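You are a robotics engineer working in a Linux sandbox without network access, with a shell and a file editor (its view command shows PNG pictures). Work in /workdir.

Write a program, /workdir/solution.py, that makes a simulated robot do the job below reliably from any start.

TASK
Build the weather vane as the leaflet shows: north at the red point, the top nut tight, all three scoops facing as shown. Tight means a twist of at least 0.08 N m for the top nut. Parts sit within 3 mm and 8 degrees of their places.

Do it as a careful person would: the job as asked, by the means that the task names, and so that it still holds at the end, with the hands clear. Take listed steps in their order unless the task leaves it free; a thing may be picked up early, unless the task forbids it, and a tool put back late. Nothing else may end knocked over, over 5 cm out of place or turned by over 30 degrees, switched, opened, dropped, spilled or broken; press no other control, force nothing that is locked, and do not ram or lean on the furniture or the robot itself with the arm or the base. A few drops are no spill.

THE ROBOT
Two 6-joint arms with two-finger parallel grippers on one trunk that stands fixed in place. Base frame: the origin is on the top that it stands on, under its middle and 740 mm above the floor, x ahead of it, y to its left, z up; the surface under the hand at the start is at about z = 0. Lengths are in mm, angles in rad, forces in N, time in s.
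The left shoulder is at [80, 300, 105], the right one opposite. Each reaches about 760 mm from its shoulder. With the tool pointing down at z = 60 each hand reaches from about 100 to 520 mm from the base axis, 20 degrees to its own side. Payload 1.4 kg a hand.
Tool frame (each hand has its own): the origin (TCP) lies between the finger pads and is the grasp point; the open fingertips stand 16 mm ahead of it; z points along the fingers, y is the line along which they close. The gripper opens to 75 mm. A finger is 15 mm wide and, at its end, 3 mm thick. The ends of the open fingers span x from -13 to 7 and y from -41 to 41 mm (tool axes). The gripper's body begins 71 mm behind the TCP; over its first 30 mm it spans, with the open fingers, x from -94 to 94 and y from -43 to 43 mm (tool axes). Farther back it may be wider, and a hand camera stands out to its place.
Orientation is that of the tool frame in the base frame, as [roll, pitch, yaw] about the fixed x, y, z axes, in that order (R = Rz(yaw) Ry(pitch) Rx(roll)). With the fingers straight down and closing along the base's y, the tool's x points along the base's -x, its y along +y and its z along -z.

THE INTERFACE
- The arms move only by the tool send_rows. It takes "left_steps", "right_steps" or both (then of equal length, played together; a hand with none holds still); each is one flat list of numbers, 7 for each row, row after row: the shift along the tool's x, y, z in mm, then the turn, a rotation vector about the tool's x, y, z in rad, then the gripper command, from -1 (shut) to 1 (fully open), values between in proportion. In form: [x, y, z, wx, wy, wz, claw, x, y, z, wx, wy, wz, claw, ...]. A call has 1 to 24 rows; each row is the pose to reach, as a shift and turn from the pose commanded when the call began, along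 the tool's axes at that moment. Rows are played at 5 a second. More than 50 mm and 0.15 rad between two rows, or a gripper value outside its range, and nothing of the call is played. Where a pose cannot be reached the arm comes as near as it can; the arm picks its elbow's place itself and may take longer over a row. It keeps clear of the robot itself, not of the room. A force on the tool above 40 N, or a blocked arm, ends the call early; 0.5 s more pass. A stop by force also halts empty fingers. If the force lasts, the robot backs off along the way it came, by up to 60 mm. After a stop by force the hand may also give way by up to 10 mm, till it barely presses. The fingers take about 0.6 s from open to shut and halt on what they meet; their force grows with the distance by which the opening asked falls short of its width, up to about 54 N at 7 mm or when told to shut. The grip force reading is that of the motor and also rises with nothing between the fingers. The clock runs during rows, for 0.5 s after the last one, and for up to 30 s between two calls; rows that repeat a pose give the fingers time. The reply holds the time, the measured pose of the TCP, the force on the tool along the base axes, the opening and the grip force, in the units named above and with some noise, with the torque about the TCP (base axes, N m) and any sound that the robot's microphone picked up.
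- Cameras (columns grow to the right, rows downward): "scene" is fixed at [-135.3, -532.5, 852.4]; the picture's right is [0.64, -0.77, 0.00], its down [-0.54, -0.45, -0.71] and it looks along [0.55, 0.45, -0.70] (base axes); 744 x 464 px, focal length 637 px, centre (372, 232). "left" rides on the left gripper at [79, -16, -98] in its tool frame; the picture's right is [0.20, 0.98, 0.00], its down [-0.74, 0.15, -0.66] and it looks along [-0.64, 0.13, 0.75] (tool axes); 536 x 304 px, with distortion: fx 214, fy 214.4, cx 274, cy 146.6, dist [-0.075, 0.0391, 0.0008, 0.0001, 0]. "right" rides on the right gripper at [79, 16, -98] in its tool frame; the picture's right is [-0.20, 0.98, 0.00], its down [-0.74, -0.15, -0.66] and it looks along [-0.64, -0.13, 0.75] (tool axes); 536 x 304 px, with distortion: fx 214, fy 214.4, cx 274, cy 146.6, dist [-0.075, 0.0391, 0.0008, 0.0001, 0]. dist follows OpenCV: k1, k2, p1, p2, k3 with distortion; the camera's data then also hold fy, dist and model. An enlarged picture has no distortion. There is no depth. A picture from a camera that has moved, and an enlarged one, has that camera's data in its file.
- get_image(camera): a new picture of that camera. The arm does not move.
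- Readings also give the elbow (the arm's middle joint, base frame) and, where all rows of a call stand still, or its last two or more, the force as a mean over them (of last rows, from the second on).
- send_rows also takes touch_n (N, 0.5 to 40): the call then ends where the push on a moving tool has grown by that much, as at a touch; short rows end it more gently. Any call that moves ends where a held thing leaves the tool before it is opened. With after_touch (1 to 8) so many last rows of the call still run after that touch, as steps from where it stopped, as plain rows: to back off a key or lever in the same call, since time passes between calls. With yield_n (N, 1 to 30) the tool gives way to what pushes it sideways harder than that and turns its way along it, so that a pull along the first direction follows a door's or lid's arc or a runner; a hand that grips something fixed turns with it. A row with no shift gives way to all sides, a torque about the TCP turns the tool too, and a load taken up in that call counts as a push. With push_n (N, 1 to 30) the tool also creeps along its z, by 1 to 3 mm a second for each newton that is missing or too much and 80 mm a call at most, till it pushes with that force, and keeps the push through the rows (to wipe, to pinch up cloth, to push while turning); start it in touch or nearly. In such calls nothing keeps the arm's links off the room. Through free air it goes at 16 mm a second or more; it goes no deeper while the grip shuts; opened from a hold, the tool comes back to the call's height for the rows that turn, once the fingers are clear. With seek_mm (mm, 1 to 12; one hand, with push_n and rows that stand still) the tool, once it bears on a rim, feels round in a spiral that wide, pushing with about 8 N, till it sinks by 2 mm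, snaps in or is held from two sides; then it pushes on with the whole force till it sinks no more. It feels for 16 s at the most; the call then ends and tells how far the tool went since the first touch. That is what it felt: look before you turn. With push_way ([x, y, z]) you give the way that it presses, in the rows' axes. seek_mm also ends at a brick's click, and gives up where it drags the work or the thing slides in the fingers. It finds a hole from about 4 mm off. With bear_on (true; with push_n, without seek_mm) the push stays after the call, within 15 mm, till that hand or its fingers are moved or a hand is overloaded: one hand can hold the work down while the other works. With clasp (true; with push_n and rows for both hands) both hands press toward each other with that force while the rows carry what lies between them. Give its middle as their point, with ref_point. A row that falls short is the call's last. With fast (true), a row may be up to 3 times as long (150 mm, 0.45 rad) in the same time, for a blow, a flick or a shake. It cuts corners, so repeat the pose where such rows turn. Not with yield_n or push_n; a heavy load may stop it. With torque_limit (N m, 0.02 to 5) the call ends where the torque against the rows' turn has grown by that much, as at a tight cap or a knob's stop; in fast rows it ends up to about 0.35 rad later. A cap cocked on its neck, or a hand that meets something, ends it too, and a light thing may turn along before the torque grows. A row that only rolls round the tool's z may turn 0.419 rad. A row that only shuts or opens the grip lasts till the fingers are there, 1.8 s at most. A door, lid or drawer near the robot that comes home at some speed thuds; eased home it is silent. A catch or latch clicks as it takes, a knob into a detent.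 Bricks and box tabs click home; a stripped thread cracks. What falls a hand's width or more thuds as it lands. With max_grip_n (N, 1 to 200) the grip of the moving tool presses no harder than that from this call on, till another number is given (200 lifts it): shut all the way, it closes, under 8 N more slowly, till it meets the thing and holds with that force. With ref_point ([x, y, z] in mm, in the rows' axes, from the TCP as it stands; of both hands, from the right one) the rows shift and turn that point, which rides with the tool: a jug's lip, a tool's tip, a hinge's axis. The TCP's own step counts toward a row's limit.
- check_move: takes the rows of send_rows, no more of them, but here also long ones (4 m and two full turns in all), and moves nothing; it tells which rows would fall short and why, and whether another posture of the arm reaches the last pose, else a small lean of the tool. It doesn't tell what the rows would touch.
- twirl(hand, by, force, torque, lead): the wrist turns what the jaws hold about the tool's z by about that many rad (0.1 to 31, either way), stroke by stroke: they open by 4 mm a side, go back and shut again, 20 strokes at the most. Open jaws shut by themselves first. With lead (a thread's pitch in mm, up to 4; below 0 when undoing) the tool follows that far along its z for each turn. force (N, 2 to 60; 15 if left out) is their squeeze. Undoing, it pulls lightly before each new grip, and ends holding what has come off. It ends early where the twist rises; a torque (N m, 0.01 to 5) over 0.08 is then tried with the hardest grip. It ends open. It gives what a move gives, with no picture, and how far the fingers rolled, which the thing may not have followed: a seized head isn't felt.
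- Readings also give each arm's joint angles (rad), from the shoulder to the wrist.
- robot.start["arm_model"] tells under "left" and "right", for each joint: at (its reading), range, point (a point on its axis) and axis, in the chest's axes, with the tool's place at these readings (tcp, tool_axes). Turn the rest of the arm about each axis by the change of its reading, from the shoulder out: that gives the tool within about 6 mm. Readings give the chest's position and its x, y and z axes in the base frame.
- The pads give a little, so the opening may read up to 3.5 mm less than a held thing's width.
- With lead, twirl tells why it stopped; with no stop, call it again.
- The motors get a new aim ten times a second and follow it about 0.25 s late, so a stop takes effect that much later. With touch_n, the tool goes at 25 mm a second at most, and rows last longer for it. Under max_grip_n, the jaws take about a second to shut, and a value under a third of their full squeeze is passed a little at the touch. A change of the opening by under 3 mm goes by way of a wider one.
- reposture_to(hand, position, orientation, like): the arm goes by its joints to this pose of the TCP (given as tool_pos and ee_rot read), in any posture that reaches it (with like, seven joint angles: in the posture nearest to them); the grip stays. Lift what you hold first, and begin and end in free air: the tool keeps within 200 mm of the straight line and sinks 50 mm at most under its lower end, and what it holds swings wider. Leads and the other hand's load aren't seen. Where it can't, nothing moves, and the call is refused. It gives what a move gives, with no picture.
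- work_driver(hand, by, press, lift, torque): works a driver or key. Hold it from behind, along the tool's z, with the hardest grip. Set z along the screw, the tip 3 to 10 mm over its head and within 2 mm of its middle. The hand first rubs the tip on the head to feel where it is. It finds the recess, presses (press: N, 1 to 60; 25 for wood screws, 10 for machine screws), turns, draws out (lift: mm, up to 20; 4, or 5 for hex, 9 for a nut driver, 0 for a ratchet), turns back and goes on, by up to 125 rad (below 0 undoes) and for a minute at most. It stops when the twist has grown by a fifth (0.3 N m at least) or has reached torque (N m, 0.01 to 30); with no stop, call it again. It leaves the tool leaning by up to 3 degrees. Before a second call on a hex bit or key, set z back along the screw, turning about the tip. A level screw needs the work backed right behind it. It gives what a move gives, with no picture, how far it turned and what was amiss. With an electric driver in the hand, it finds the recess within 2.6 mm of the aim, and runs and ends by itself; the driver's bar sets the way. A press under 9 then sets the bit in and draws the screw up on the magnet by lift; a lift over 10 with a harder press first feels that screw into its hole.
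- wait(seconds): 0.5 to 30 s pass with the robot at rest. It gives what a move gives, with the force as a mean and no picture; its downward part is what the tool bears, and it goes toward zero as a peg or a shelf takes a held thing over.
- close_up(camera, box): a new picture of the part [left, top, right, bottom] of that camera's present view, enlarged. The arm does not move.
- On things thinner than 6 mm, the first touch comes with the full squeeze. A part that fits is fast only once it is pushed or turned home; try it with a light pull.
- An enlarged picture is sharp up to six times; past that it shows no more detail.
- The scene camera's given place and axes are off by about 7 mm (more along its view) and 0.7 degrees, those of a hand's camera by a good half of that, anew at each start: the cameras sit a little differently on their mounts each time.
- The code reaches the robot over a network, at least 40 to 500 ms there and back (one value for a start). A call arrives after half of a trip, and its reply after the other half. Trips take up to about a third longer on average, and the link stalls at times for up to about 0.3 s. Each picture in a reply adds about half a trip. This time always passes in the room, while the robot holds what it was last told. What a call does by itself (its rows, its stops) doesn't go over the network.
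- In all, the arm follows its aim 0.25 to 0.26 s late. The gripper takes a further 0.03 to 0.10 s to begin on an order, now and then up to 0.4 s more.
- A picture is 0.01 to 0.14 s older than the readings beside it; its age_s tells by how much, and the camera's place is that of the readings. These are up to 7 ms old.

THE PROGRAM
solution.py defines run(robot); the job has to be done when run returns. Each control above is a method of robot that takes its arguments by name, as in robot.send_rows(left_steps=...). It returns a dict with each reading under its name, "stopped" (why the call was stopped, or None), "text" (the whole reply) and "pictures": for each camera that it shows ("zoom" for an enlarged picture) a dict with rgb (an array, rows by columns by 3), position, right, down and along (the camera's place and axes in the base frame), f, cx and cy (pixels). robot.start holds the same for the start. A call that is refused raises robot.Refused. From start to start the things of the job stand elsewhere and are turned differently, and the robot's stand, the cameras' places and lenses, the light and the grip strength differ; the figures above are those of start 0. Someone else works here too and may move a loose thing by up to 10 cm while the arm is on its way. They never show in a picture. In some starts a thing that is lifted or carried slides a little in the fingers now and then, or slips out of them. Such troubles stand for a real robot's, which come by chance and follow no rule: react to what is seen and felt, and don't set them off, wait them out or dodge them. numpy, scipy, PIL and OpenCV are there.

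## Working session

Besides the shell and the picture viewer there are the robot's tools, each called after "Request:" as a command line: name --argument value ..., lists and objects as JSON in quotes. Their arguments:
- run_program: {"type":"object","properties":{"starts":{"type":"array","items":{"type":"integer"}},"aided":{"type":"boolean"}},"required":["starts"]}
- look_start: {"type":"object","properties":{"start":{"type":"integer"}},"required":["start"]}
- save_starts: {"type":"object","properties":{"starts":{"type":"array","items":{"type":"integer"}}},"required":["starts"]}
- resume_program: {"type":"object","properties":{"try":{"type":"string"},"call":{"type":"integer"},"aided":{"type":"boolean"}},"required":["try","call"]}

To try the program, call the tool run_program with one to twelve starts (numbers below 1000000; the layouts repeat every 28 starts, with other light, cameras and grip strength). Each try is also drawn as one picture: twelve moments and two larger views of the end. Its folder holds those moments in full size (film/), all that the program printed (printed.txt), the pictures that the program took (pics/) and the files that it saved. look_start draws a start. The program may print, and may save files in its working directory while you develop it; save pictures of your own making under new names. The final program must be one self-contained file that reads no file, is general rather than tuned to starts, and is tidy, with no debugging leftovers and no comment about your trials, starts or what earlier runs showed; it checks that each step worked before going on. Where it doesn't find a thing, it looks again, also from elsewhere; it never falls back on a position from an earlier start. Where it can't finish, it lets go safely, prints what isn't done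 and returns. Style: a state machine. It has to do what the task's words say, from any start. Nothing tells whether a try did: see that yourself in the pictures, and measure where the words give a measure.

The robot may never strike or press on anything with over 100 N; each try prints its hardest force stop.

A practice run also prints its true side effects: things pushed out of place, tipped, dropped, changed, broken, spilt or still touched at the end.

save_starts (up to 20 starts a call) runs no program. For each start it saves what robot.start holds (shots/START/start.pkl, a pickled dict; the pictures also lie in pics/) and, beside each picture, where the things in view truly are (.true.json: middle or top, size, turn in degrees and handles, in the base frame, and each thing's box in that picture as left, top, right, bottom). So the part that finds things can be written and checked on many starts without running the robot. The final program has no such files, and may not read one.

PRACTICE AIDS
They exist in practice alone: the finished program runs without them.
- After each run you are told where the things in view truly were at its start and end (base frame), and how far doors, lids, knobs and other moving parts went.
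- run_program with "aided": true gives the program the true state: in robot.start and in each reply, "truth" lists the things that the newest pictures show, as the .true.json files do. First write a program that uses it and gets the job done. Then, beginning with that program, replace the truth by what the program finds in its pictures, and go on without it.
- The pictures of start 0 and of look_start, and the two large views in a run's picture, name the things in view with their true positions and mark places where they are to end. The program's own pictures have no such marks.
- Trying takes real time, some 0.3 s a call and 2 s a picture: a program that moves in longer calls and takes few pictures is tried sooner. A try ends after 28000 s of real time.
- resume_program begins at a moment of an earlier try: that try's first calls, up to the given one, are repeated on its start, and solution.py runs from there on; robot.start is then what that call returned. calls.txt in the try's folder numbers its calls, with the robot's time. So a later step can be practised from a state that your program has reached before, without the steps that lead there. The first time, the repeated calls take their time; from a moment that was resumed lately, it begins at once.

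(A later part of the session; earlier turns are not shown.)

View /workdir/tmp/a.png

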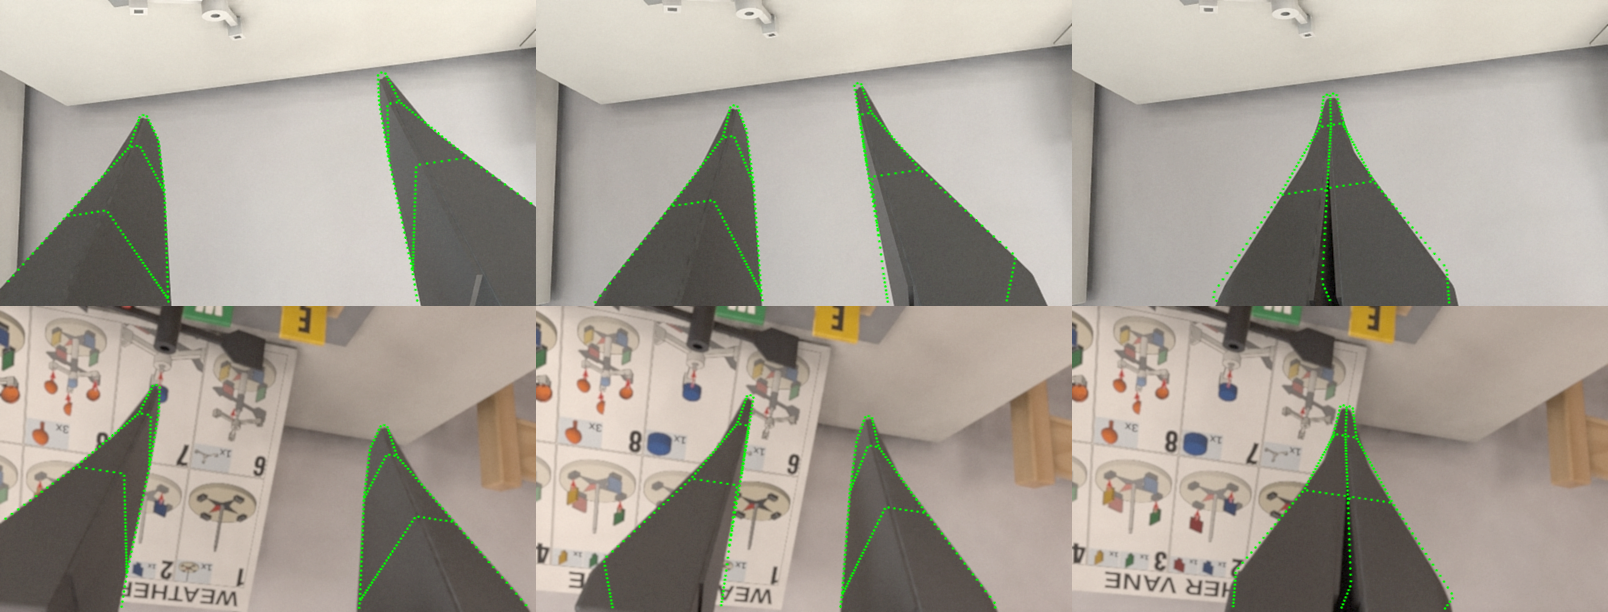

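```bash
cd /workdir; ls; ls src tmp runs; cat xb.sh; cat tmp/watchdog.py; wc -l src/*
```

```text
__pycache__
pics
runs
shots
solution.py
src
start0
tmp
xb.sh
runs:
003_start3
004_start0
005_start1
006_start12
006_start15
006_start18
006_start27
007_start0
007_start7
008_start0
008_start29
008_start7

src:
a_geom.py
b_shape.py
c_parts.py
d_fit.py
e_kin.py

tmp:
a.png
b.png
cal.pkl
calan.py
calfit.pkl
calfit.py
collect1.py
dims.py
fing.py
kin0.py
lib.py
m0.png
m12.png
m18.png
m24.png
m6.png
mock.py
models0.py
p_start12.png
p_start15.png
p_start18.png
p_start27.png
watchdog.py
x_cal.py
#!/bin/bash
# usage: xb.sh LIMIT files...   (development build with watchdog)
L=$1; shift
(cat "$@"; echo; echo "LIMIT = $L"; cat tmp/watchdog.py) > solution.py; python3 -m py_compile solution.py


# ---- development only: wall-clock watchdog
def _guard(seconds):
    import os, sys, threading, time, ctypes, traceback
    ident = threading.get_ident()
    def watch():
        threading.Event().wait(seconds)
        print('WATCHDOG'); traceback.print_stack(sys._current_frames()[ident], file=sys.stdout); sys.stdout.flush()
        ctypes.pythonapi.PyThreadState_SetAsyncExc(ctypes.c_ulong(ident), ctypes.py_object(KeyboardInterrupt))
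        threading.Event().wait(30)
        os._exit(3)
    threading.Thread(target=watch, daemon=True).start()
_inner_run = run
def run(robot):
    _guard(LIMIT)
    return _inner_run(robot)
   97 src/a_geom.py
  102 src/b_shape.py
   71 src/c_parts.py
  181 src/d_fit.py
  101 src/e_kin.py
  552 total
```

```bash
cd /workdir; cat src/a_geom.py src/b_shape.py src/c_parts.py
```

```text
"""Builds the weather vane of the leaflet with two arms.

Lengths are in mm and angles in rad. A pose is a 4 x 4 matrix.
"""
import itertools

import cv2
import numpy as np
from scipy.optimize import least_squares
from scipy.spatial import ConvexHull
from scipy.spatial.transform import Rotation

X, Y, Z = np.eye(3)
DEG = np.pi / 180


# ---------------------------------------------------------------- poses

def rot(vector):
    return cv2.Rodrigues(np.asarray(vector, float))[0]


def rotvec(matrix):
    return Rotation.from_matrix(matrix[:3, :3]).as_rotvec()


def pose(position=(0, 0, 0), turn=np.eye(3)):
    out = np.eye(4)
    out[:3, :3] = turn
    out[:3, 3] = position
    return out


def inv(T):
    return pose(-T[:3, :3].T @ T[:3, 3], T[:3, :3].T)


def apply(T, points):
    return np.asarray(points, float) @ T[:3, :3].T + T[:3, 3]


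def unit(v):
    v = np.asarray(v, float)
    return v / np.maximum(np.linalg.norm(v, axis=-1, keepdims=True), 1e-9)


def norm(v):
    return float(np.linalg.norm(v))


def wrap(angle, period=2 * np.pi):
    return (angle + period / 2) % period - period / 2


def azimuth(v):
    return float(np.arctan2(v[1], v[0]))


def angle_between(a, b):
    return float(np.arctan2(norm(np.cross(a, b)), np.dot(a, b)))


def swing(a, b):
    """The shortest rotation that takes direction a to direction b."""
    axis = np.cross(a, b)
    if norm(axis) < 1e-9:
        axis = np.cross(a, X if abs(a[0]) < 0.9 else Y)
    return rot(unit(axis) * angle_between(a, b))


def shifted(T, shift):
    return pose(T[:3, 3] + shift, T[:3, :3])


def nudged(T, step):
    """T shifted by step[:3] and turned about its own origin by step[3:], along the outer axes."""
    return pose(T[:3, 3] + step[:3], rot(step[3:]) @ T[:3, :3])


def difference(T, origin):
    """The step that nudges origin onto T."""
    return np.r_[T[:3, 3] - origin[:3, 3], rotvec(T[:3, :3] @ origin[:3, :3].T)]


def turned_about(T, point, vector):
    R = rot(vector)
    return pose(point + R @ (T[:3, 3] - point), R @ T[:3, :3])


def upright(position, yaw=0.0):
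    return pose(position, rot(Z * yaw))


def stiffness(shift, turn):
    """Information matrix of a pose that is known to within these spreads."""
    return np.diag(1 / np.r_[np.ones(3) * shift, np.ones(3) * turn] ** 2)


# ---------------------------------------------------------------- shapes

def box(x, y, z):
    """Corners of a box; a number stands for a width about zero, a pair for two ends."""
    spans = [s if np.ndim(s) else (-s / 2, s / 2) for s in (x, y, z)]
    return np.array(list(itertools.product(*spans)), float)


def ring(radius, z, count=32):
    a = np.arange(count) * 2 * np.pi / count
    return np.c_[radius * np.cos(a), radius * np.sin(a), np.full(count, z)]


def lathe(profile, count=32):
    return np.vstack([ring(r, z, count) for r, z in profile])


def frame(width, depth, z, centre=(0, 0)):
    corners = np.array([[-1, -1], [1, -1], [1, 1], [-1, 1]]) * [width / 2, depth / 2] + centre
    return np.c_[corners, np.full(4, z)]


def spun(points, angle):
    return points @ rot(Z * angle).T


class Shape:
    """A rigid thing made of convex solids and of closed lines drawn on them.

    solids: (corners, tone); lines: (corners, normal, tone). A line runs anticlockwise about
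    its normal, and its tone is that of the area that it encloses.
    """

    def __init__(self, solids, lines=(), spacing=1.5, crease=50 * DEG):
        self.planes, self.corners, rows = [], [], []

        def sample(a, b, n1, n2, outward, sharp, tone):
            count = max(1, round(norm(b - a) / spacing))
            for t in (np.arange(count) + 0.5) / count:
                rows.append(np.r_[a + t * (b - a), (b - a) / count, n1, n2, outward, sharp, TONES.index(tone)])

        for corners, tone in solids:
            hull = ConvexHull(corners)
            self.planes.append(np.unique(hull.equations.round(6), axis=0))
            self.corners.append(corners[hull.vertices])
            normals = hull.equations[:, :3]
            for i, k in zip(*np.nonzero(hull.neighbors > np.arange(len(normals))[:, None])):
                n1, n2 = normals[i], normals[hull.neighbors[i, k]]
                if n1 @ n2 < 0.99999:
                    a, b = corners[np.delete(hull.simplices[i], k)]
                    sample(a, b, n1, n2, unit(n1 + n2), n1 @ n2 < np.cos(crease), tone)
        for corners, normal, tone in lines:
            for a, b in zip(corners, np.roll(corners, -1, 0)):
                sample(a, b, normal, normal, unit(np.cross(b - a, normal)), 2, tone)
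        rows = np.array(rows)
        self.points, self.along, self.n1, self.n2, self.outward = np.split(rows[:, :15], 5, 1)
        self.sharp, self.tone = rows[:, 15].astype(int), rows[:, 16].astype(int)
        self.balls = [(c.mean(0), np.linalg.norm(c - c.mean(0), axis=1).max()) for c in self.corners]

    def hides(self, eye, points, margin=0.0):
        """Which points lie behind the solids, grown by margin, as seen from eye."""
        hidden = np.zeros(len(points), bool)
        rays = points - eye
        length = np.linalg.norm(rays, axis=1)
        rays = rays / length[:, None]
        for planes, (centre, radius) in zip(self.planes, self.balls):
            near = ~hidden & (np.sum((centre - eye) ** 2) - (rays @ (centre - eye)) ** 2 < (radius + margin + 1) ** 2)
            if near.any():
                slope = rays[near] @ planes[:, :3].T
                slope[np.abs(slope) < 1e-9] = 1e-9
                at = (margin - planes[:, 3] - planes[:, :3] @ eye) / slope
                enter = np.where(slope < 0, at, 0).max(1)
                leave = np.where(slope > 0, at, np.inf).min(1)
                hidden[near] = (enter < leave) & (enter < length[near])
        return hidden

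    def outline(self, eye):
        """Indices of the edge samples that face eye, and which of them part two tones."""
        rays = eye - self.points
        f1, f2 = np.sum(rays * self.n1, 1), np.sum(rays * self.n2, 1)
        rim = (f1 > 0) != (f2 > 0)
        square = np.minimum(f1, f2) > 0.12 * np.linalg.norm(rays, axis=1)
        index = np.nonzero(rim | (square & (self.sharp > 0)))[0]
        return index, (rim | (self.sharp == 2))[index]


# How a tone stands out from what lies round it, as weights of log red, green and blue.
CONTRAST = {
    'any': (0, 0, 0),
    'dark': (-0.33, -0.33, -0.33),
    'light': (0.33, 0.33, 0.33),
    'orange': (0.5, 0, -0.5),
    'red': (0.6, -0.6, 0),
    'blue': (-0.6, 0, 0.6),
    'green': (-0.7, 0.7, 0),
    'yellow': (0.2, 0.3, -0.5),
    'wood': (0.9, 0, -0.9),
}
TONES = list(CONTRAST)
CONTRASTS = np.array(list(CONTRAST.values()), np.float32)


# ---------------------------------------------------------------- the kit

BOARD_TOP = 11.0
DISC_TOP, SOCKET_TOP, SOCKET_RING, SHOULDER, MAST_TOP = 17.0, 28.8, 62.0, 147.0, 158.0
WHEEL_RING, WHEEL_SOCKET_TOP = 66.0, 18.0
STEM_BACK, STEM_END = -7.1, -38.0
RACK_X, RACK_TOP = 145.0, 16.0


def base_shape():
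    """The compass base; its origin lies on the board and its x points north."""
    solids = [(lathe([(78, 0), (80, 2), (80, DISC_TOP - 2), (79.4, DISC_TOP - 0.6), (78, DISC_TOP)], 96), 'any'),
              (lathe([(4, DISC_TOP), (4, SHOULDER - 1), (3.2, SHOULDER)], 20), 'any'),
              (lathe([(2.9, SHOULDER), (2.9, MAST_TOP - 1), (2, MAST_TOP)], 20), 'any')]
    lines, star = [], []
    for turn in np.arange(4) * np.pi / 2:
        socket = box((SOCKET_RING - 6.85, SOCKET_RING + 6.85), 23.5, (DISC_TOP, SOCKET_TOP))
        solids.append((spun(socket, turn), 'dark'))
        lines.append((spun(frame(5.4, 14.8, SOCKET_TOP, (SOCKET_RING, 0)), turn), Z, 'any'))
        star.append(spun(np.array([[51.8, 0, DISC_TOP], [11.8, 11.8, DISC_TOP]]), turn))
    return Shape(solids, lines + [(np.vstack(star), Z, 'dark')], 2.5)


def sign_shape(tone):
    """A sign faces along x; its origin is the foot of its tab."""
    plate = np.vstack([box(5, 32.6, (12.7, 45.3)), box(3.6, 34, (12.7, 45.3)), box(3.6, 32.6, (12, 46))])
    return Shape([(plate, tone), (box(5, 14, (0, 12.5)), tone)])


def tube_shape(radius, height, tone, solids=(), lines=()):
    bores = [(ring(4.3, height), Z, 'dark'), (ring(4.3, 0)[::-1], -Z, 'dark')]
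    return Shape([(lathe([(radius, 0), (radius, height)]), tone), *solids], [*bores, *lines])


def arrow_shape():
    def section(x, width, height):
        return box((x, x), width, (20.5 - height / 2, 20.5 + height / 2))

    shaft = np.vstack([section(-46, 4.5, 7.5), section(64, 4.5, 7.5)])
    head = np.vstack([section(63.2, 8.5, 25), section(90, 7.5, 0.5)])
    tail = np.vstack([section(-45, 3, 6.5), section(-60.7, 3, 34), section(-88.3, 3, 34)])
    return tube_shape(9.5, 45, 'dark', [(part, 'dark') for part in (shaft, head, tail)])


def wheel_shape():
    solids, lines = [], []
    for turn in np.arange(3) * 2 * np.pi / 3:
        solids.append((spun(box((11, WHEEL_RING - 7), 8, (0.5, 7.5)), turn), 'any'))
        solids.append((spun(box((WHEEL_RING - 7.4, WHEEL_RING + 7.4), 14.8, (0, WHEEL_SOCKET_TOP)), turn), 'any'))
        lines.append((spun(frame(7.4, 7.4, WHEEL_SOCKET_TOP, (WHEEL_RING, 0)), turn), Z, 'dark'))
    return tube_shape(12, 20, 'any', solids, lines)


def nut_shape():
    return Shape([(lathe([(11.3, 0), (13, 1.8), (13, 17.3), (11.5, 19), (5.5, 22)]), 'blue')], spacing=1)


def scoop_shape():
    """A scoop opens along x and has its stem below; its origin is the middle of its rim."""
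    forward_turn = rot(Y * np.pi / 2).T
    cup = lathe([(20 * np.cos(a), -20 * np.sin(a)) for a in np.linspace(0, 1.45, 9)], 40) @ forward_turn
    stem = box((STEM_BACK - 3.2, STEM_BACK + 3.2), 6.4, (STEM_END, -17))
    return Shape([(cup, 'orange'), (stem, 'orange')], [(ring(18.5, 0, 40) @ forward_turn, X, 'any')])


BASE = base_shape()
SHAPES = {'south': sign_shape('blue'), 'north': sign_shape('red'), 'west': sign_shape('green'),
          'east': sign_shape('yellow'), 'sleeve': tube_shape(9, 65, 'any'), 'arrow': arrow_shape(),
          'wheel': wheel_shape(), 'nut': nut_shape(), 'scoop': scoop_shape()}
```

```bash
cd /workdir; cat src/d_fit.py src/e_kin.py tmp/lib.py
```

```text
# ---------------------------------------------------------------- pictures and fitting

class View:
    """A picture without distortion, the pose of its camera, and what may block the sight."""

    def __init__(self, picture):
        rgb = np.ascontiguousarray(picture['rgb'], np.uint8)
        self.f, self.centre = float(picture['f']), np.array([picture['cx'], picture['cy']], float) - 0.5
        if 'dist' in picture:
            given = np.array([[self.f, 0, self.centre[0]], [0, picture['fy'], self.centre[1]], [0, 0, 1]])
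            ideal = np.array([[self.f, 0, self.centre[0]], [0, self.f, self.centre[1]], [0, 0, 1]])
            rgb = cv2.undistort(rgb, given, np.asarray(picture['dist'], float), None, ideal)
        self.rgb = rgb
        self.size = np.array(rgb.shape[1::-1])
        self.log = np.log(cv2.GaussianBlur(rgb.astype(np.float32), (0, 0), 0.7) + 14)
        axes = np.c_[picture['right'], picture['down'], picture['along']]
        self.pose = pose(picture['position'], Rotation.from_matrix(axes).as_matrix())
        self.blockers = []

    @property
    def eye(self):
        return self.pose[:3, 3]

    def project(self, points):
        local = apply(inv(self.pose), points)
        return local[..., :2] / np.maximum(local[..., 2:], 1e-3) * self.f + self.centre

    def rays(self, pixels):
        flat = (np.asarray(pixels, float) - self.centre) / self.f
        return unit(np.concatenate([flat, np.ones_like(flat[..., :1])], -1)) @ self.pose[:3, :3].T

    def on_level(self, pixels, z):
        rays = self.rays(pixels)
        return self.eye + rays * (z - self.eye[2]) / np.minimum(rays[..., 2:], -1e-3)

    def sees(self, points, border=3):
        pixels = self.project(points)
        seen = np.all((pixels > border) & (pixels < self.size - 1 - border), 1)
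        seen &= (points - self.eye) @ self.pose[:3, 2] > 20
        for shape, T, margin in self.blockers:
            if seen.any():
                back = inv(T)
                seen[seen] = ~shape.hides(apply(back, self.eye), apply(back, points[seen]), margin)
        return seen

    def sample(self, image, pixels):
        pixels = pixels.astype(np.float32)
        return cv2.remap(image, pixels[..., 0], pixels[..., 1], cv2.INTER_LINEAR, borderMode=cv2.BORDER_REPLICATE)


class Trace:
    """The visible edges of a shape in one view, with the picture's edges across each of them."""

    def __init__(self, shape, T, view, reach, most=260):
        eye = apply(inv(T), view.eye)
        index, toned = shape.outline(eye)
        keep = view.sees(apply(T, shape.points[index]))
        index, toned = index[keep], toned[keep]
        lifted = shape.points[index] + 0.05 * shape.outward[index]
        keep = ~shape.hides(eye, lifted + 0.3 * unit(eye - lifted), -0.02)
        index, toned = index[keep], toned[keep]
        points = apply(T, shape.points[index])
        pixels = view.project(points)
        along = view.project(points + shape.along[index] @ T[:3, :3].T) - pixels
        total = np.cumsum(np.linalg.norm(along, axis=1))
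        self.view, self.count = view, 0
        if len(index) < 4 or total[-1] < 12:
            return
        marks = np.linspace(0, total[-1], int(min(most, total[-1] / 2.5)) + 1)[:-1] + 1
        pick = np.unique(np.searchsorted(total, marks))
        index, toned, points, pixels, along = index[pick], toned[pick], points[pick], pixels[pick], unit(along[pick])
        normal = along[:, ::-1] * [1, -1]
        out = view.project(points + 0.2 * shape.outward[index] @ T[:3, :3].T) - pixels
        normal *= np.where(np.sum(normal * out, 1) < 0, -1, 1)[:, None]
        self.count, self.index, self.local = len(index), index, shape.points[index]
        self.pixels, self.normal = pixels, normal
        self.weight = np.where(toned, 1.0, 0.5)
        self.scale = view.f / np.median((points - view.eye) @ view.pose[:3, 2])
        self.tones = np.where(toned, shape.tone[index], 0)
        if reach:
            self.search(along, self.tones, int(np.clip(reach * self.scale, 4, 70)))

    def search(self, along, tones, reach):
        steps = np.arange(-reach - 2, reach + 3)
        line = self.pixels[:, None] + steps[:, None] * self.normal[:, None]
        profile = sum(self.view.sample(self.view.log, line + k * along[:, None]) for k in (-1.5, 0, 1.5)) / 3
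        fall = profile[:, :-2] - profile[:, 2:]
        plain = np.sqrt(np.mean(fall ** 2, 2))
        signed = np.einsum('nkc,nc->nk', fall, CONTRASTS[tones])
        edge = np.where(tones[:, None] > 0, np.maximum(signed, 0), plain)
        left, middle, right = edge[:, :-2], edge[:, 1:-1], edge[:, 2:]
        peak = np.where((middle > left) & (middle >= right), middle, 0)
        best = np.argsort(-peak, 1)[:, :5]
        left, middle, right, peak = (np.take_along_axis(a, best, 1) for a in (left, middle, right, peak))
        self.offsets = best - reach + np.clip(0.5 * (left - right) / np.minimum(left - 2 * middle + right, -1e-6), -1, 1)
        floor = 0.03 + 1.5 * np.median(plain)
        self.strength = peak ** 2 / (peak ** 2 + floor ** 2) * (peak / (peak[:, :1] + 1e-6)) ** 0.3

    def residuals(self, T, blur):
        """Misfit of each sample in pixels, its weight, and its change with a nudge of T."""
        view = self.view
        points = apply(T, self.local)
        local = apply(inv(view.pose), points)
        flat = local[:, :2] / local[:, 2:]
        gaps = self.offsets - np.sum((flat * view.f + view.centre - self.pixels) * self.normal, 1)[:, None]
        likely = self.strength * np.exp(-0.5 * (gaps / blur) ** 2)
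        best = likely.argmax(1)[:, None]
        pull = np.c_[self.normal, -np.sum(self.normal * flat, 1)] * (view.f / local[:, 2:]) @ view.pose[:3, :3].T
        return (np.take_along_axis(gaps, best, 1)[:, 0], likely.max(1) * self.weight,
                np.c_[pull, np.cross(points - T[:3, 3], pull)])


class Fit:
    """A fitted pose, the share of its edges that the pictures bear out, and how well it is known."""

    def __init__(self, T, score=0.0, info=np.zeros((6, 6)), count=0):
        self.pose, self.score, self.info, self.count = T, score, info, count


def fit(shape, start, views, prior, reaches=(6, 3, 1.5), most=260, anchor=None):
    """Moves a shape from start until its edges lie on those in the views.

    prior is the information that holds it to anchor (start, if none is given); reaches are the
    distances in mm over which edges are sought, round by round.
    """
    T, anchor = start, start if anchor is None else anchor
    for reach in reaches:
        traces = [t for t in (Trace(shape, T, view, reach, most) for view in views) if t.count]
        if not traces:
            return Fit(start)
        for share in (0.6, 0.45, 0.3, 0.2):
            info, pull = np.zeros((6, 6)), np.zeros(6)
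            for trace in traces:
                blur = max(share * reach * trace.scale, 1.0)
                gap, weight, change = trace.residuals(T, blur)
                weight = weight / (blur ** 2 * max(1, trace.count / 40))
                info += (change.T * weight) @ change
                pull += change.T @ (weight * gap)
            T = nudged(T, np.linalg.solve(info + prior, pull - prior @ difference(T, anchor)))
    support = sum(t.residuals(T, max(1.0, 0.3 * t.scale))[1].sum() for t in traces)
    return Fit(T, support / sum(t.weight.sum() for t in traces), info, sum(t.count for t in traces))


def slide(shape, starts, view, reach, keep=3, grain=1.2):
    """Slides each of the starting poses across the view, up to reach mm, and returns the best few."""
    middle = np.mean([apply(T, shape.points.mean(0)) for T in starts], 0)
    depth = (middle - view.eye) @ view.pose[:3, 2]
    if depth < 30:
        return []
    shrink = min(1.0, depth / view.f / grain)
    small = cv2.resize(view.log, None, fx=shrink, fy=shrink, interpolation=cv2.INTER_AREA)
    small = cv2.GaussianBlur(small, (0, 0), 0.8)
    gx, gy = (cv2.Sobel(small, cv2.CV_32F, *d, scale=0.25) for d in ((1, 0), (0, 1)))
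    span = int(np.ceil(reach * view.f / depth * shrink))
    layers, found = {}, []

    def layer(tone, sector):
        if (tone, sector) not in layers:
            a = sector * np.pi / 8
            fall, across = -(gx * np.cos(a) + gy * np.sin(a)), gy * np.cos(a) - gx * np.sin(a)
            size = np.maximum(fall @ CONTRASTS[tone], 0) if tone else np.sqrt(np.mean(fall ** 2, 2))
            size = size ** 2 / (size ** 2 + 0.05 ** 2 + 2 * np.mean(across ** 2, 2))
            layers[tone, sector] = np.pad(size.astype(np.float32), span + 1, constant_values=0.15)
        return layers[tone, sector]

    for T in starts:
        trace = Trace(shape, T, view, None, 140)
        if trace.count < 8:
            continue
        spots = np.round((trace.pixels + 0.5) * shrink - 0.5).astype(int) + 1
        sectors = np.round(np.arctan2(trace.normal[:, 1], trace.normal[:, 0]) * 8 / np.pi).astype(int)
        total = 0
        for (u, v), sector, tone, weight in zip(spots, sectors, trace.tones, trace.weight):
            total = total + weight * layer(tone, sector % (16 if tone else 8))[v:v + 2 * span + 1, u:u + 2 * span + 1]
        total = total / (trace.weight.sum() + 6)
        v, u = np.unravel_index(total.argmax(), total.shape)
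        shift = view.pose[:3, :2] @ (np.array([u, v]) - span) * depth / view.f / shrink
        found.append(Fit(shifted(T, shift), float(total.max())))
    return sorted(found, key=lambda f: -f.score)[:keep]


# ---------------------------------------------------------------- the arms' build

UPPER_ARM, FOREARM, WRIST, HAND = 264.0, np.array([245.0, 0, 60]), 74.0, np.array([44.0, 0, 166.3])
DOWN = np.diag([-1.0, 1, -1])
# Joints as used here: heading, shoulder, elbow, wrist pitch, wrist yaw, roll.
LOWEST = np.array([-2.58, -1.535, 0.035, -1.535, -1.535, -2.059])
HIGHEST = np.array([2.58, 2.059, 3.054, 1.535, 1.535, 2.059])


def about(axis, angles):
    """Rotation matrices about the x, y or z axis (0, 1 or 2), one for each angle."""
    out = np.zeros(np.shape(angles) + (3, 3))
    i, k = (axis + 1) % 3, (axis + 2) % 3
    out[..., axis, axis] = 1
    out[..., i, i] = out[..., k, k] = np.cos(angles)
    out[..., k, i] = np.sin(angles)
    out[..., i, k] = -out[..., k, i]
    return out


def chain(side, q):
    """Shoulder, elbow, wrist, the wrist's rotation and the tool's pose for joint angles q (..., 6)."""
    q = np.moveaxis(np.asarray(q, float), -1, 0)
    R = about(2, q[0])
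    shoulder = np.array([60, 300 * side, 105]) + 20 * R[..., 0]
    R = R @ about(1, q[1])
    elbow = shoulder + UPPER_ARM * R[..., 2]
    R = R @ about(1, q[2] - np.pi / 2)
    wrist = elbow + R @ FOREARM
    cuff = R @ about(1, q[3] - np.pi / 2)
    R = cuff @ about(0, q[4]) @ about(2, q[5]) @ DOWN
    tool = np.zeros(R.shape[:-2] + (4, 4))
    tool[..., :3, :3], tool[..., :3, 3], tool[..., 3, 3] = R, wrist - WRIST * cuff[..., 2] + R @ HAND, 1
    return shoulder, elbow, wrist, cuff, tool


def forward(side, q):
    return chain(side, q)[4]


def inverse(side, T):
    """Joint angles for tool poses T (..., 4, 4); nan where the arm is too short."""
    R = T[..., :3, :3]
    reach = T[..., :3, 3] - R @ HAND - [60, 300 * side, 105]
    heading = np.arctan2(reach[..., 1], reach[..., 0])
    R = about(2, -heading) @ R @ DOWN
    pitch = np.arctan2(R[..., 0, 2], R[..., 2, 2])
    yaw = -np.arcsin(np.clip(R[..., 1, 2], -1, 1))
    roll = np.arctan2(R[..., 1, 0], R[..., 1, 1])
    out = np.hypot(reach[..., 0], reach[..., 1]) - 20 + WRIST * np.sin(pitch)
    up = reach[..., 2] + WRIST * np.cos(pitch)
    span = np.hypot(out, up)
    cosine = (UPPER_ARM ** 2 + span ** 2 - FOREARM @ FOREARM) / (2 * UPPER_ARM * span)
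    shoulder = np.arctan2(out, up) - np.arccos(np.where(np.abs(cosine) < 1, cosine, np.nan))
    fore = np.arctan2(FOREARM[2], FOREARM[0]) - np.arctan2(up - UPPER_ARM * np.cos(shoulder),
                                                           out - UPPER_ARM * np.sin(shoulder))
    return np.stack([heading, shoulder, fore - shoulder + np.pi / 2, pitch - fore + np.pi / 2, yaw, roll], -1)


def slack(q):
    """How far the joints are from their ends, at the least."""
    return np.nan_to_num(np.minimum(q - LOWEST, HIGHEST - q).min(-1), nan=-1)


def leaning(position, heading, lean):
    """A tool pose whose fingers point down, leant forward along heading, and close across it."""
    return pose(position, rot(Z * heading) @ rot(-Y * lean) @ DOWN)


def finger_balls():
    """Balls (x, y, z, radius) that fill one finger whose pad lies in the plane y = 0."""
    balls = []
    for z in (14, 11, 7, 3, -1, -6, -12, -19, -27, -36, -46, -57):
        back = np.interp(z, [-58, -40, -20, 0, 16], [-90, -50, -26, -14, -5])
        radius = np.interp(z, [-58, -20, 0, 16], [13, 7.5, 4, 1.8])
        count = int(np.ceil((7 - back - 2 * radius) / (1.3 * radius + 1))) + 1
        balls += [(x, radius, z, radius) for x in np.linspace(back + radius, 7 - radius, count)]
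    return np.array(balls)


FINGER_BALLS = finger_balls()
BODY_BALLS = np.array([(x, y, -78, 13) for x in np.linspace(-84, -4, 5) for y in np.linspace(-32, 32, 5)]
                      + [(-44, 0, z, 32) for z in (-105, -130, -155, -180)] + [(-82, 0, -100, 18)]
                      + [(x, 0, -112 + x / 7, 10) for x in (-5, 10, 25, 40, 55)])


def hand_balls(side, opening):
    finger = FINGER_BALLS + [0, opening / 2, 0, 0]
    return np.vstack([finger, finger * [1, -1, 1, 1], BODY_BALLS, [(83, -16 * side, -104, 19)]])


def arm_balls(side, q, carried):
    """Centres (n, balls, 3) and radii of balls round the arm and of those that ride on its tool."""
    shoulder, elbow, wrist, cuff, tool = chain(side, np.atleast_2d(q))
    links = [shoulder + t * (elbow - shoulder) for t in (0, 0.25, 0.5, 0.75, 1)]
    links += [elbow + t * (wrist - elbow) for t in (0.2, 0.4, 0.6, 0.8, 1)]
    links += [wrist + cuff @ [x, 0, -WRIST] for x in (45, 70)]
    riding = carried[:, :3] @ tool[:, :3, :3].transpose(0, 2, 1) + tool[:, None, :3, 3]
    return np.concatenate([riding, np.stack(links, 1)], 1), np.r_[carried[:, 3], [48] * 10, 38, 38]

import pickle,glob,sys,json,time
for _f in sorted(glob.glob('/workdir/src/*.py')): exec(compile(open(_f).read(),_f,'exec'))
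np.set_printoptions(precision=2,suppress=True,linewidth=170)
def rd(r,h): return pose(r[h+'_tool_pos'],Rotation.from_euler('xyz',r[h+'_ee_rot']).as_matrix())
def draw(view,items,k=1,gamma=0.7):
    im=cv2.resize((255*(view.rgb/255.)**gamma).astype(np.uint8),None,fx=k,fy=k,interpolation=cv2.INTER_CUBIC)
    for sh,T,*c in items:
        t=Trace(sh,T,view,None,2000)
        if t.count:
            for p in t.pixels: cv2.circle(im,tuple(np.round(((p+.5)*k-.5)*16).astype(int)),10,c[0] if c else (0,255,0),-1,cv2.LINE_AA,4)
    return im
def mosaic(ims,n,f='/workdir/tmp/a.png'):
    h=max(i.shape[0] for i in ims);w=max(i.shape[1] for i in ims)
    ims=[np.pad(i,((0,h-i.shape[0]),(0,w-i.shape[1]),(0,0))) for i in ims]
    while len(ims)%n: ims.append(ims[0]*0)
    cv2.imwrite(f,np.vstack([np.hstack(ims[i:i+n]) for i in range(0,len(ims),n)])[:,:,::-1])
```

```bash
cd /workdir; cat tmp/x_cal.py; cat tmp/calan.py; cat tmp/mock.py; ls start0/pics shots/0 shots/0/pics
```

```text
import pickle, time
def read(r,h): return pose(r[h+'_tool_pos'],Rotation.from_euler('xyz',r[h+'_ee_rot']).as_matrix())
def clearance(things,C,r):
    out=(C[...,2]-r)[:,:-12].min(1)-11
    for sh,T in things:
        L=apply(inv(T),C)
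        for pl,(c,rad) in zip(sh.planes,sh.balls):
            d=np.linalg.norm(L-c,axis=-1)-rad-r
            m=d<40
            d[m]=(L[m]@pl[:,:3].T+pl[:,3]).max(1)-np.broadcast_to(r,m.shape)[m]
            out=np.minimum(out,d.min(1))
    return out
def run(robot):
    tr=robot.start['truth']; b=[t for t in tr if 'base' in t['name']][0]['centre']; B=pose([b[0],b[1],11])
    things=[(BASE,B),(Shape([(box((170,600),(-700,700),(0,75)),'any')],spacing=500),np.eye(4)),(Shape([(box((560,800),(-200,700),(0,270)),'any')],spacing=500),np.eye(4)),(Shape([(box((-200,40),(-60,60),(0,700)),'any')],spacing=500),np.eye(4))]
    rng=np.random.default_rng(1); log=[]; t0=time.time()
    aim={h:read(robot.start,h) for h in('left','right')}
    def go(h,sd,q,claw=1):
        q0=inverse(sd,aim[h]); P=forward(sd,np.linspace(q0,q,30)); d=[difference(P[i+1],P[i]) for i in range(29)]
        n=int(max(max(norm(x[:3]) for x in d)*29/35,max(norm(x[3:]) for x in d)*29/0.12))+2
        P=list(forward(sd,np.linspace(q0,q,n+1))[1:]); P+=[P[-1]]*5
        for i in range(0,len(P),24):
            rows=[]
            for T in P[i:i+24]:
                D=inv(aim[h])@T; rows+=[*D[:3,3],*rotvec(D),claw]
            r=robot.send_rows(**{h+'_steps':[float(x) for x in rows]}); aim[h]=T
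            if r['stopped']: print('stopped',r['stopped'])
        return r
    for h,sd in(('left',1),('right',-1)):
        M=inv(read(robot.start,h))@View(robot.start['pictures'][h]).pose
        home=inverse(sd,aim[h]); balls=hand_balls(sd,75)
        up=inverse(sd,leaning([330,300*sd,200],0,0.6)); go(h,sd,up)
        for claw in (1,0,-1):
            r=go(h,sd,up,claw)
            log.append(dict(kind='finger',hand=h,r=r,pic=robot.close_up(camera=h,box=[140,70,408,222])['pictures']['zoom']))
        n=0
        for _ in range(4000):
            if n>=22: break
            az=azimuth(B[:3,3]-[60,300*sd,0])+rng.uniform(-1.7,1.7)
            R=leaning([0,0,0],az,rng.uniform(-0.2,1.0))[:3,:3]@rot(Z*rng.uniform(-.4,.4))
            C=R@M[:3,:3]; dist=rng.uniform(190,420)
            eye=B[:3,3]+[0,0,50]-C@unit([rng.uniform(-.5,.5),rng.uniform(-.35,-.15),1])*dist
            T=pose(eye-R@M[:3,3],R); q=inverse(sd,T)
            if slack(q)<0.06 or T[1,3]*sd<-90: continue
            if clearance(things,*arm_balls(sd,np.linspace(inverse(sd,aim[h]),q,25),balls)).min()<18: continue
            r=go(h,sd,q); n+=1
            L=apply(inv(read(r,h)@M),apply(B,BASE.points)); px=L[:,:2]/L[:,2:]*214+[274,146.6]
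            lo=np.maximum(px.min(0)-20,0); hi=np.minimum(px.max(0)+20,[536,304])
            log.append(dict(kind='base',hand=h,r=r,aim=T,pic=robot.close_up(camera=h,box=[int(x) for x in(*lo,*hi)])['pictures']['zoom']))
        q=inverse(sd,aim[h]); hi=inverse(sd,leaning([250,200*sd,330],-0.3*sd,1.0))
        go(h,sd,hi); go(h,sd,up)
    pickle.dump((B,log),open('cal.pkl','wb')); print('time',time.time()-t0)
exec(open('/workdir/tmp/lib.py').read())
O=pickle.load(open('tmp/calfit.pkl','rb'))
G={}
for o in O: G.setdefault((o['run'][5:16],o['hand']),[]).append(o)
def grav(sd,q):
    sh,el,wr,cuff,tool=chain(sd,q); e=np.array([np.cos(q[0]),np.sin(q[0]),0]); n=np.cross(Z,e)
    com=[(1.3,(sh+el)/2),(1.0,(el+wr)/2),(0.45,wr-74*cuff[:,2]*0.8+cuff[:,0]*30),(0.4,apply(tool,[-44,0,-166])),(0.7,apply(tool,[-35,0,-90]))]
    def t(i,p,ax): return sum(np.cross(c-p,-Z*m*9.81)@ax for m,c in com[i:])/1000
    w6=apply(tool,[-44,0,-166.3])
    return np.array([0,t(0,sh,n),t(1,el,n),t(2,wr,n),t(3,w6,cuff[:,0]),t(4,w6,-tool[:3,2])])
def model(sd,o,x,prev,use):
    q=inverse(sd,o['T']); M=inv(o['T'])@o['cam']
    dq=x[:6]*DEG
    if 'g' in use: dq=dq+x[12:18]*DEG*grav(sd,q)
    if 'b' in use: dq=dq+x[18:24]*DEG*np.sign(q-prev)
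    if 's' in use: dq=dq+x[24:30]*DEG*q
    if 't' in use: dq=dq+x[30:36]*DEG*np.tanh(grav(sd,q)/0.1)
    T=forward(sd,q+dq)
    if 'r' in use: T=nudged(T,np.r_[x[36:39]+np.cross(x[39:42]*DEG,T[:3,3]-[60,300*sd,60]),x[39:42]*DEG])
    return T@pose(x[6:9],rot(x[9:12]*DEG))@M,T
def solve(key,use,show=False):
    L=G[key];sd=1 if key[1]=='left' else -1
    prevs=[inverse(sd,leaning([330,300*sd,200],0,0.6))]+[inverse(sd,o['T']) for o in L[:-1]]
    def err(x): return [difference(model(sd,o,x,p,use)[0]@inv(o['cam'])@o['fit'],o['B']) for o,p in zip(L,prevs)]
    def res(x):
        r=[np.linalg.cholesky(np.linalg.inv(np.linalg.inv(o['info'])+np.diag([.3]*3+[.002]*3)**2)).T@e for o,e in zip(L,err(x))]
        return np.r_[np.ravel(r),x/np.r_[[4]*6,[4]*3,[.5]*3,[2]*24,[3]*3,[.5]*3]]
    s=least_squares(res,np.zeros(42),loss='soft_l1');x=s.x;e=np.array(err(x))
    print(key,use,'cost %.0f'%s.cost,'rms',np.sqrt((e**2).mean(0))*[1,1,1,57,57,57])
    if show:
        print('    off',x[:6],'mount',x[6:12])
        for c,i in(('g',12),('b',18),('s',24),('t',30),('r',36)):
            if c in use: print('    ',c,x[i:i+6])
        d=np.array([difference(model(sd,o,x,p,use)[1],o['T']) for o,p in zip(L,prevs)]);print('    tcp err mean',d.mean(0)*[1,1,1,57,57,57],'sd',d.std(0)*[1,1,1,57,57,57])
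    return x,e
if __name__=='__main__':
  for k in G:
    print('mount sd',np.array([difference(inv(o['T'])@o['cam'],inv(G[k][0]['T'])@G[k][0]['cam']) for o in G[k]]).std(0)*[1,1,1,57,57,57],'track',np.abs([difference(o['T'],o['aim']) for o in G[k]]).mean(0)*[1,1,1,57,57,57])
    solve(k,'');solve(k,'g',True)
import pickle,json,sys,numpy as np
from scipy.spatial.transform import Rotation as Ro
class Mock:
    class Refused(Exception): pass
    def __init__(s,n):
        s.start=pickle.load(open(f'/workdir/shots/{n}/start.pkl','rb')); s.start['truth']=json.load(open(f'/workdir/shots/{n}/pics/000_scene.true.json'))['things']; s.r=dict(s.start); s.n=0
    def send_rows(s,**k):
        s.n+=1
        for h in('left','right'):
            if h+'_steps' in k:
                rows=np.array(k[h+'_steps']).reshape(-1,7); d=np.diff(np.vstack([np.zeros(7),rows]),axis=0)
                assert len(rows)<=24 and np.linalg.norm(d[:,:3],axis=1).max()<50
                R=Ro.from_euler('xyz',s.r[h+'_ee_rot']); s.r=dict(s.r)
                s.r[h+'_tool_pos']=list(s.r[h+'_tool_pos']+R.apply(rows[-1,:3])); s.r[h+'_ee_rot']=list((R*Ro.from_rotvec(rows[-1,3:6])).as_euler('xyz'))
        return s.r
    def close_up(s,camera,box): s.n+=1; print('pic',camera,box); return dict(pictures=dict(zoom=s.start['pictures'][camera]))
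shots/0:
pics
start.pkl

shots/0/pics:
000_left.json
000_left.png
000_left.true.json
000_right.json
000_right.png
000_right.true.json
000_scene.json
000_scene.png
000_scene.true.json

start0/pics:
000_left.json
000_left.png
000_right.json
000_right.png
000_scene.json
000_scene.png
```

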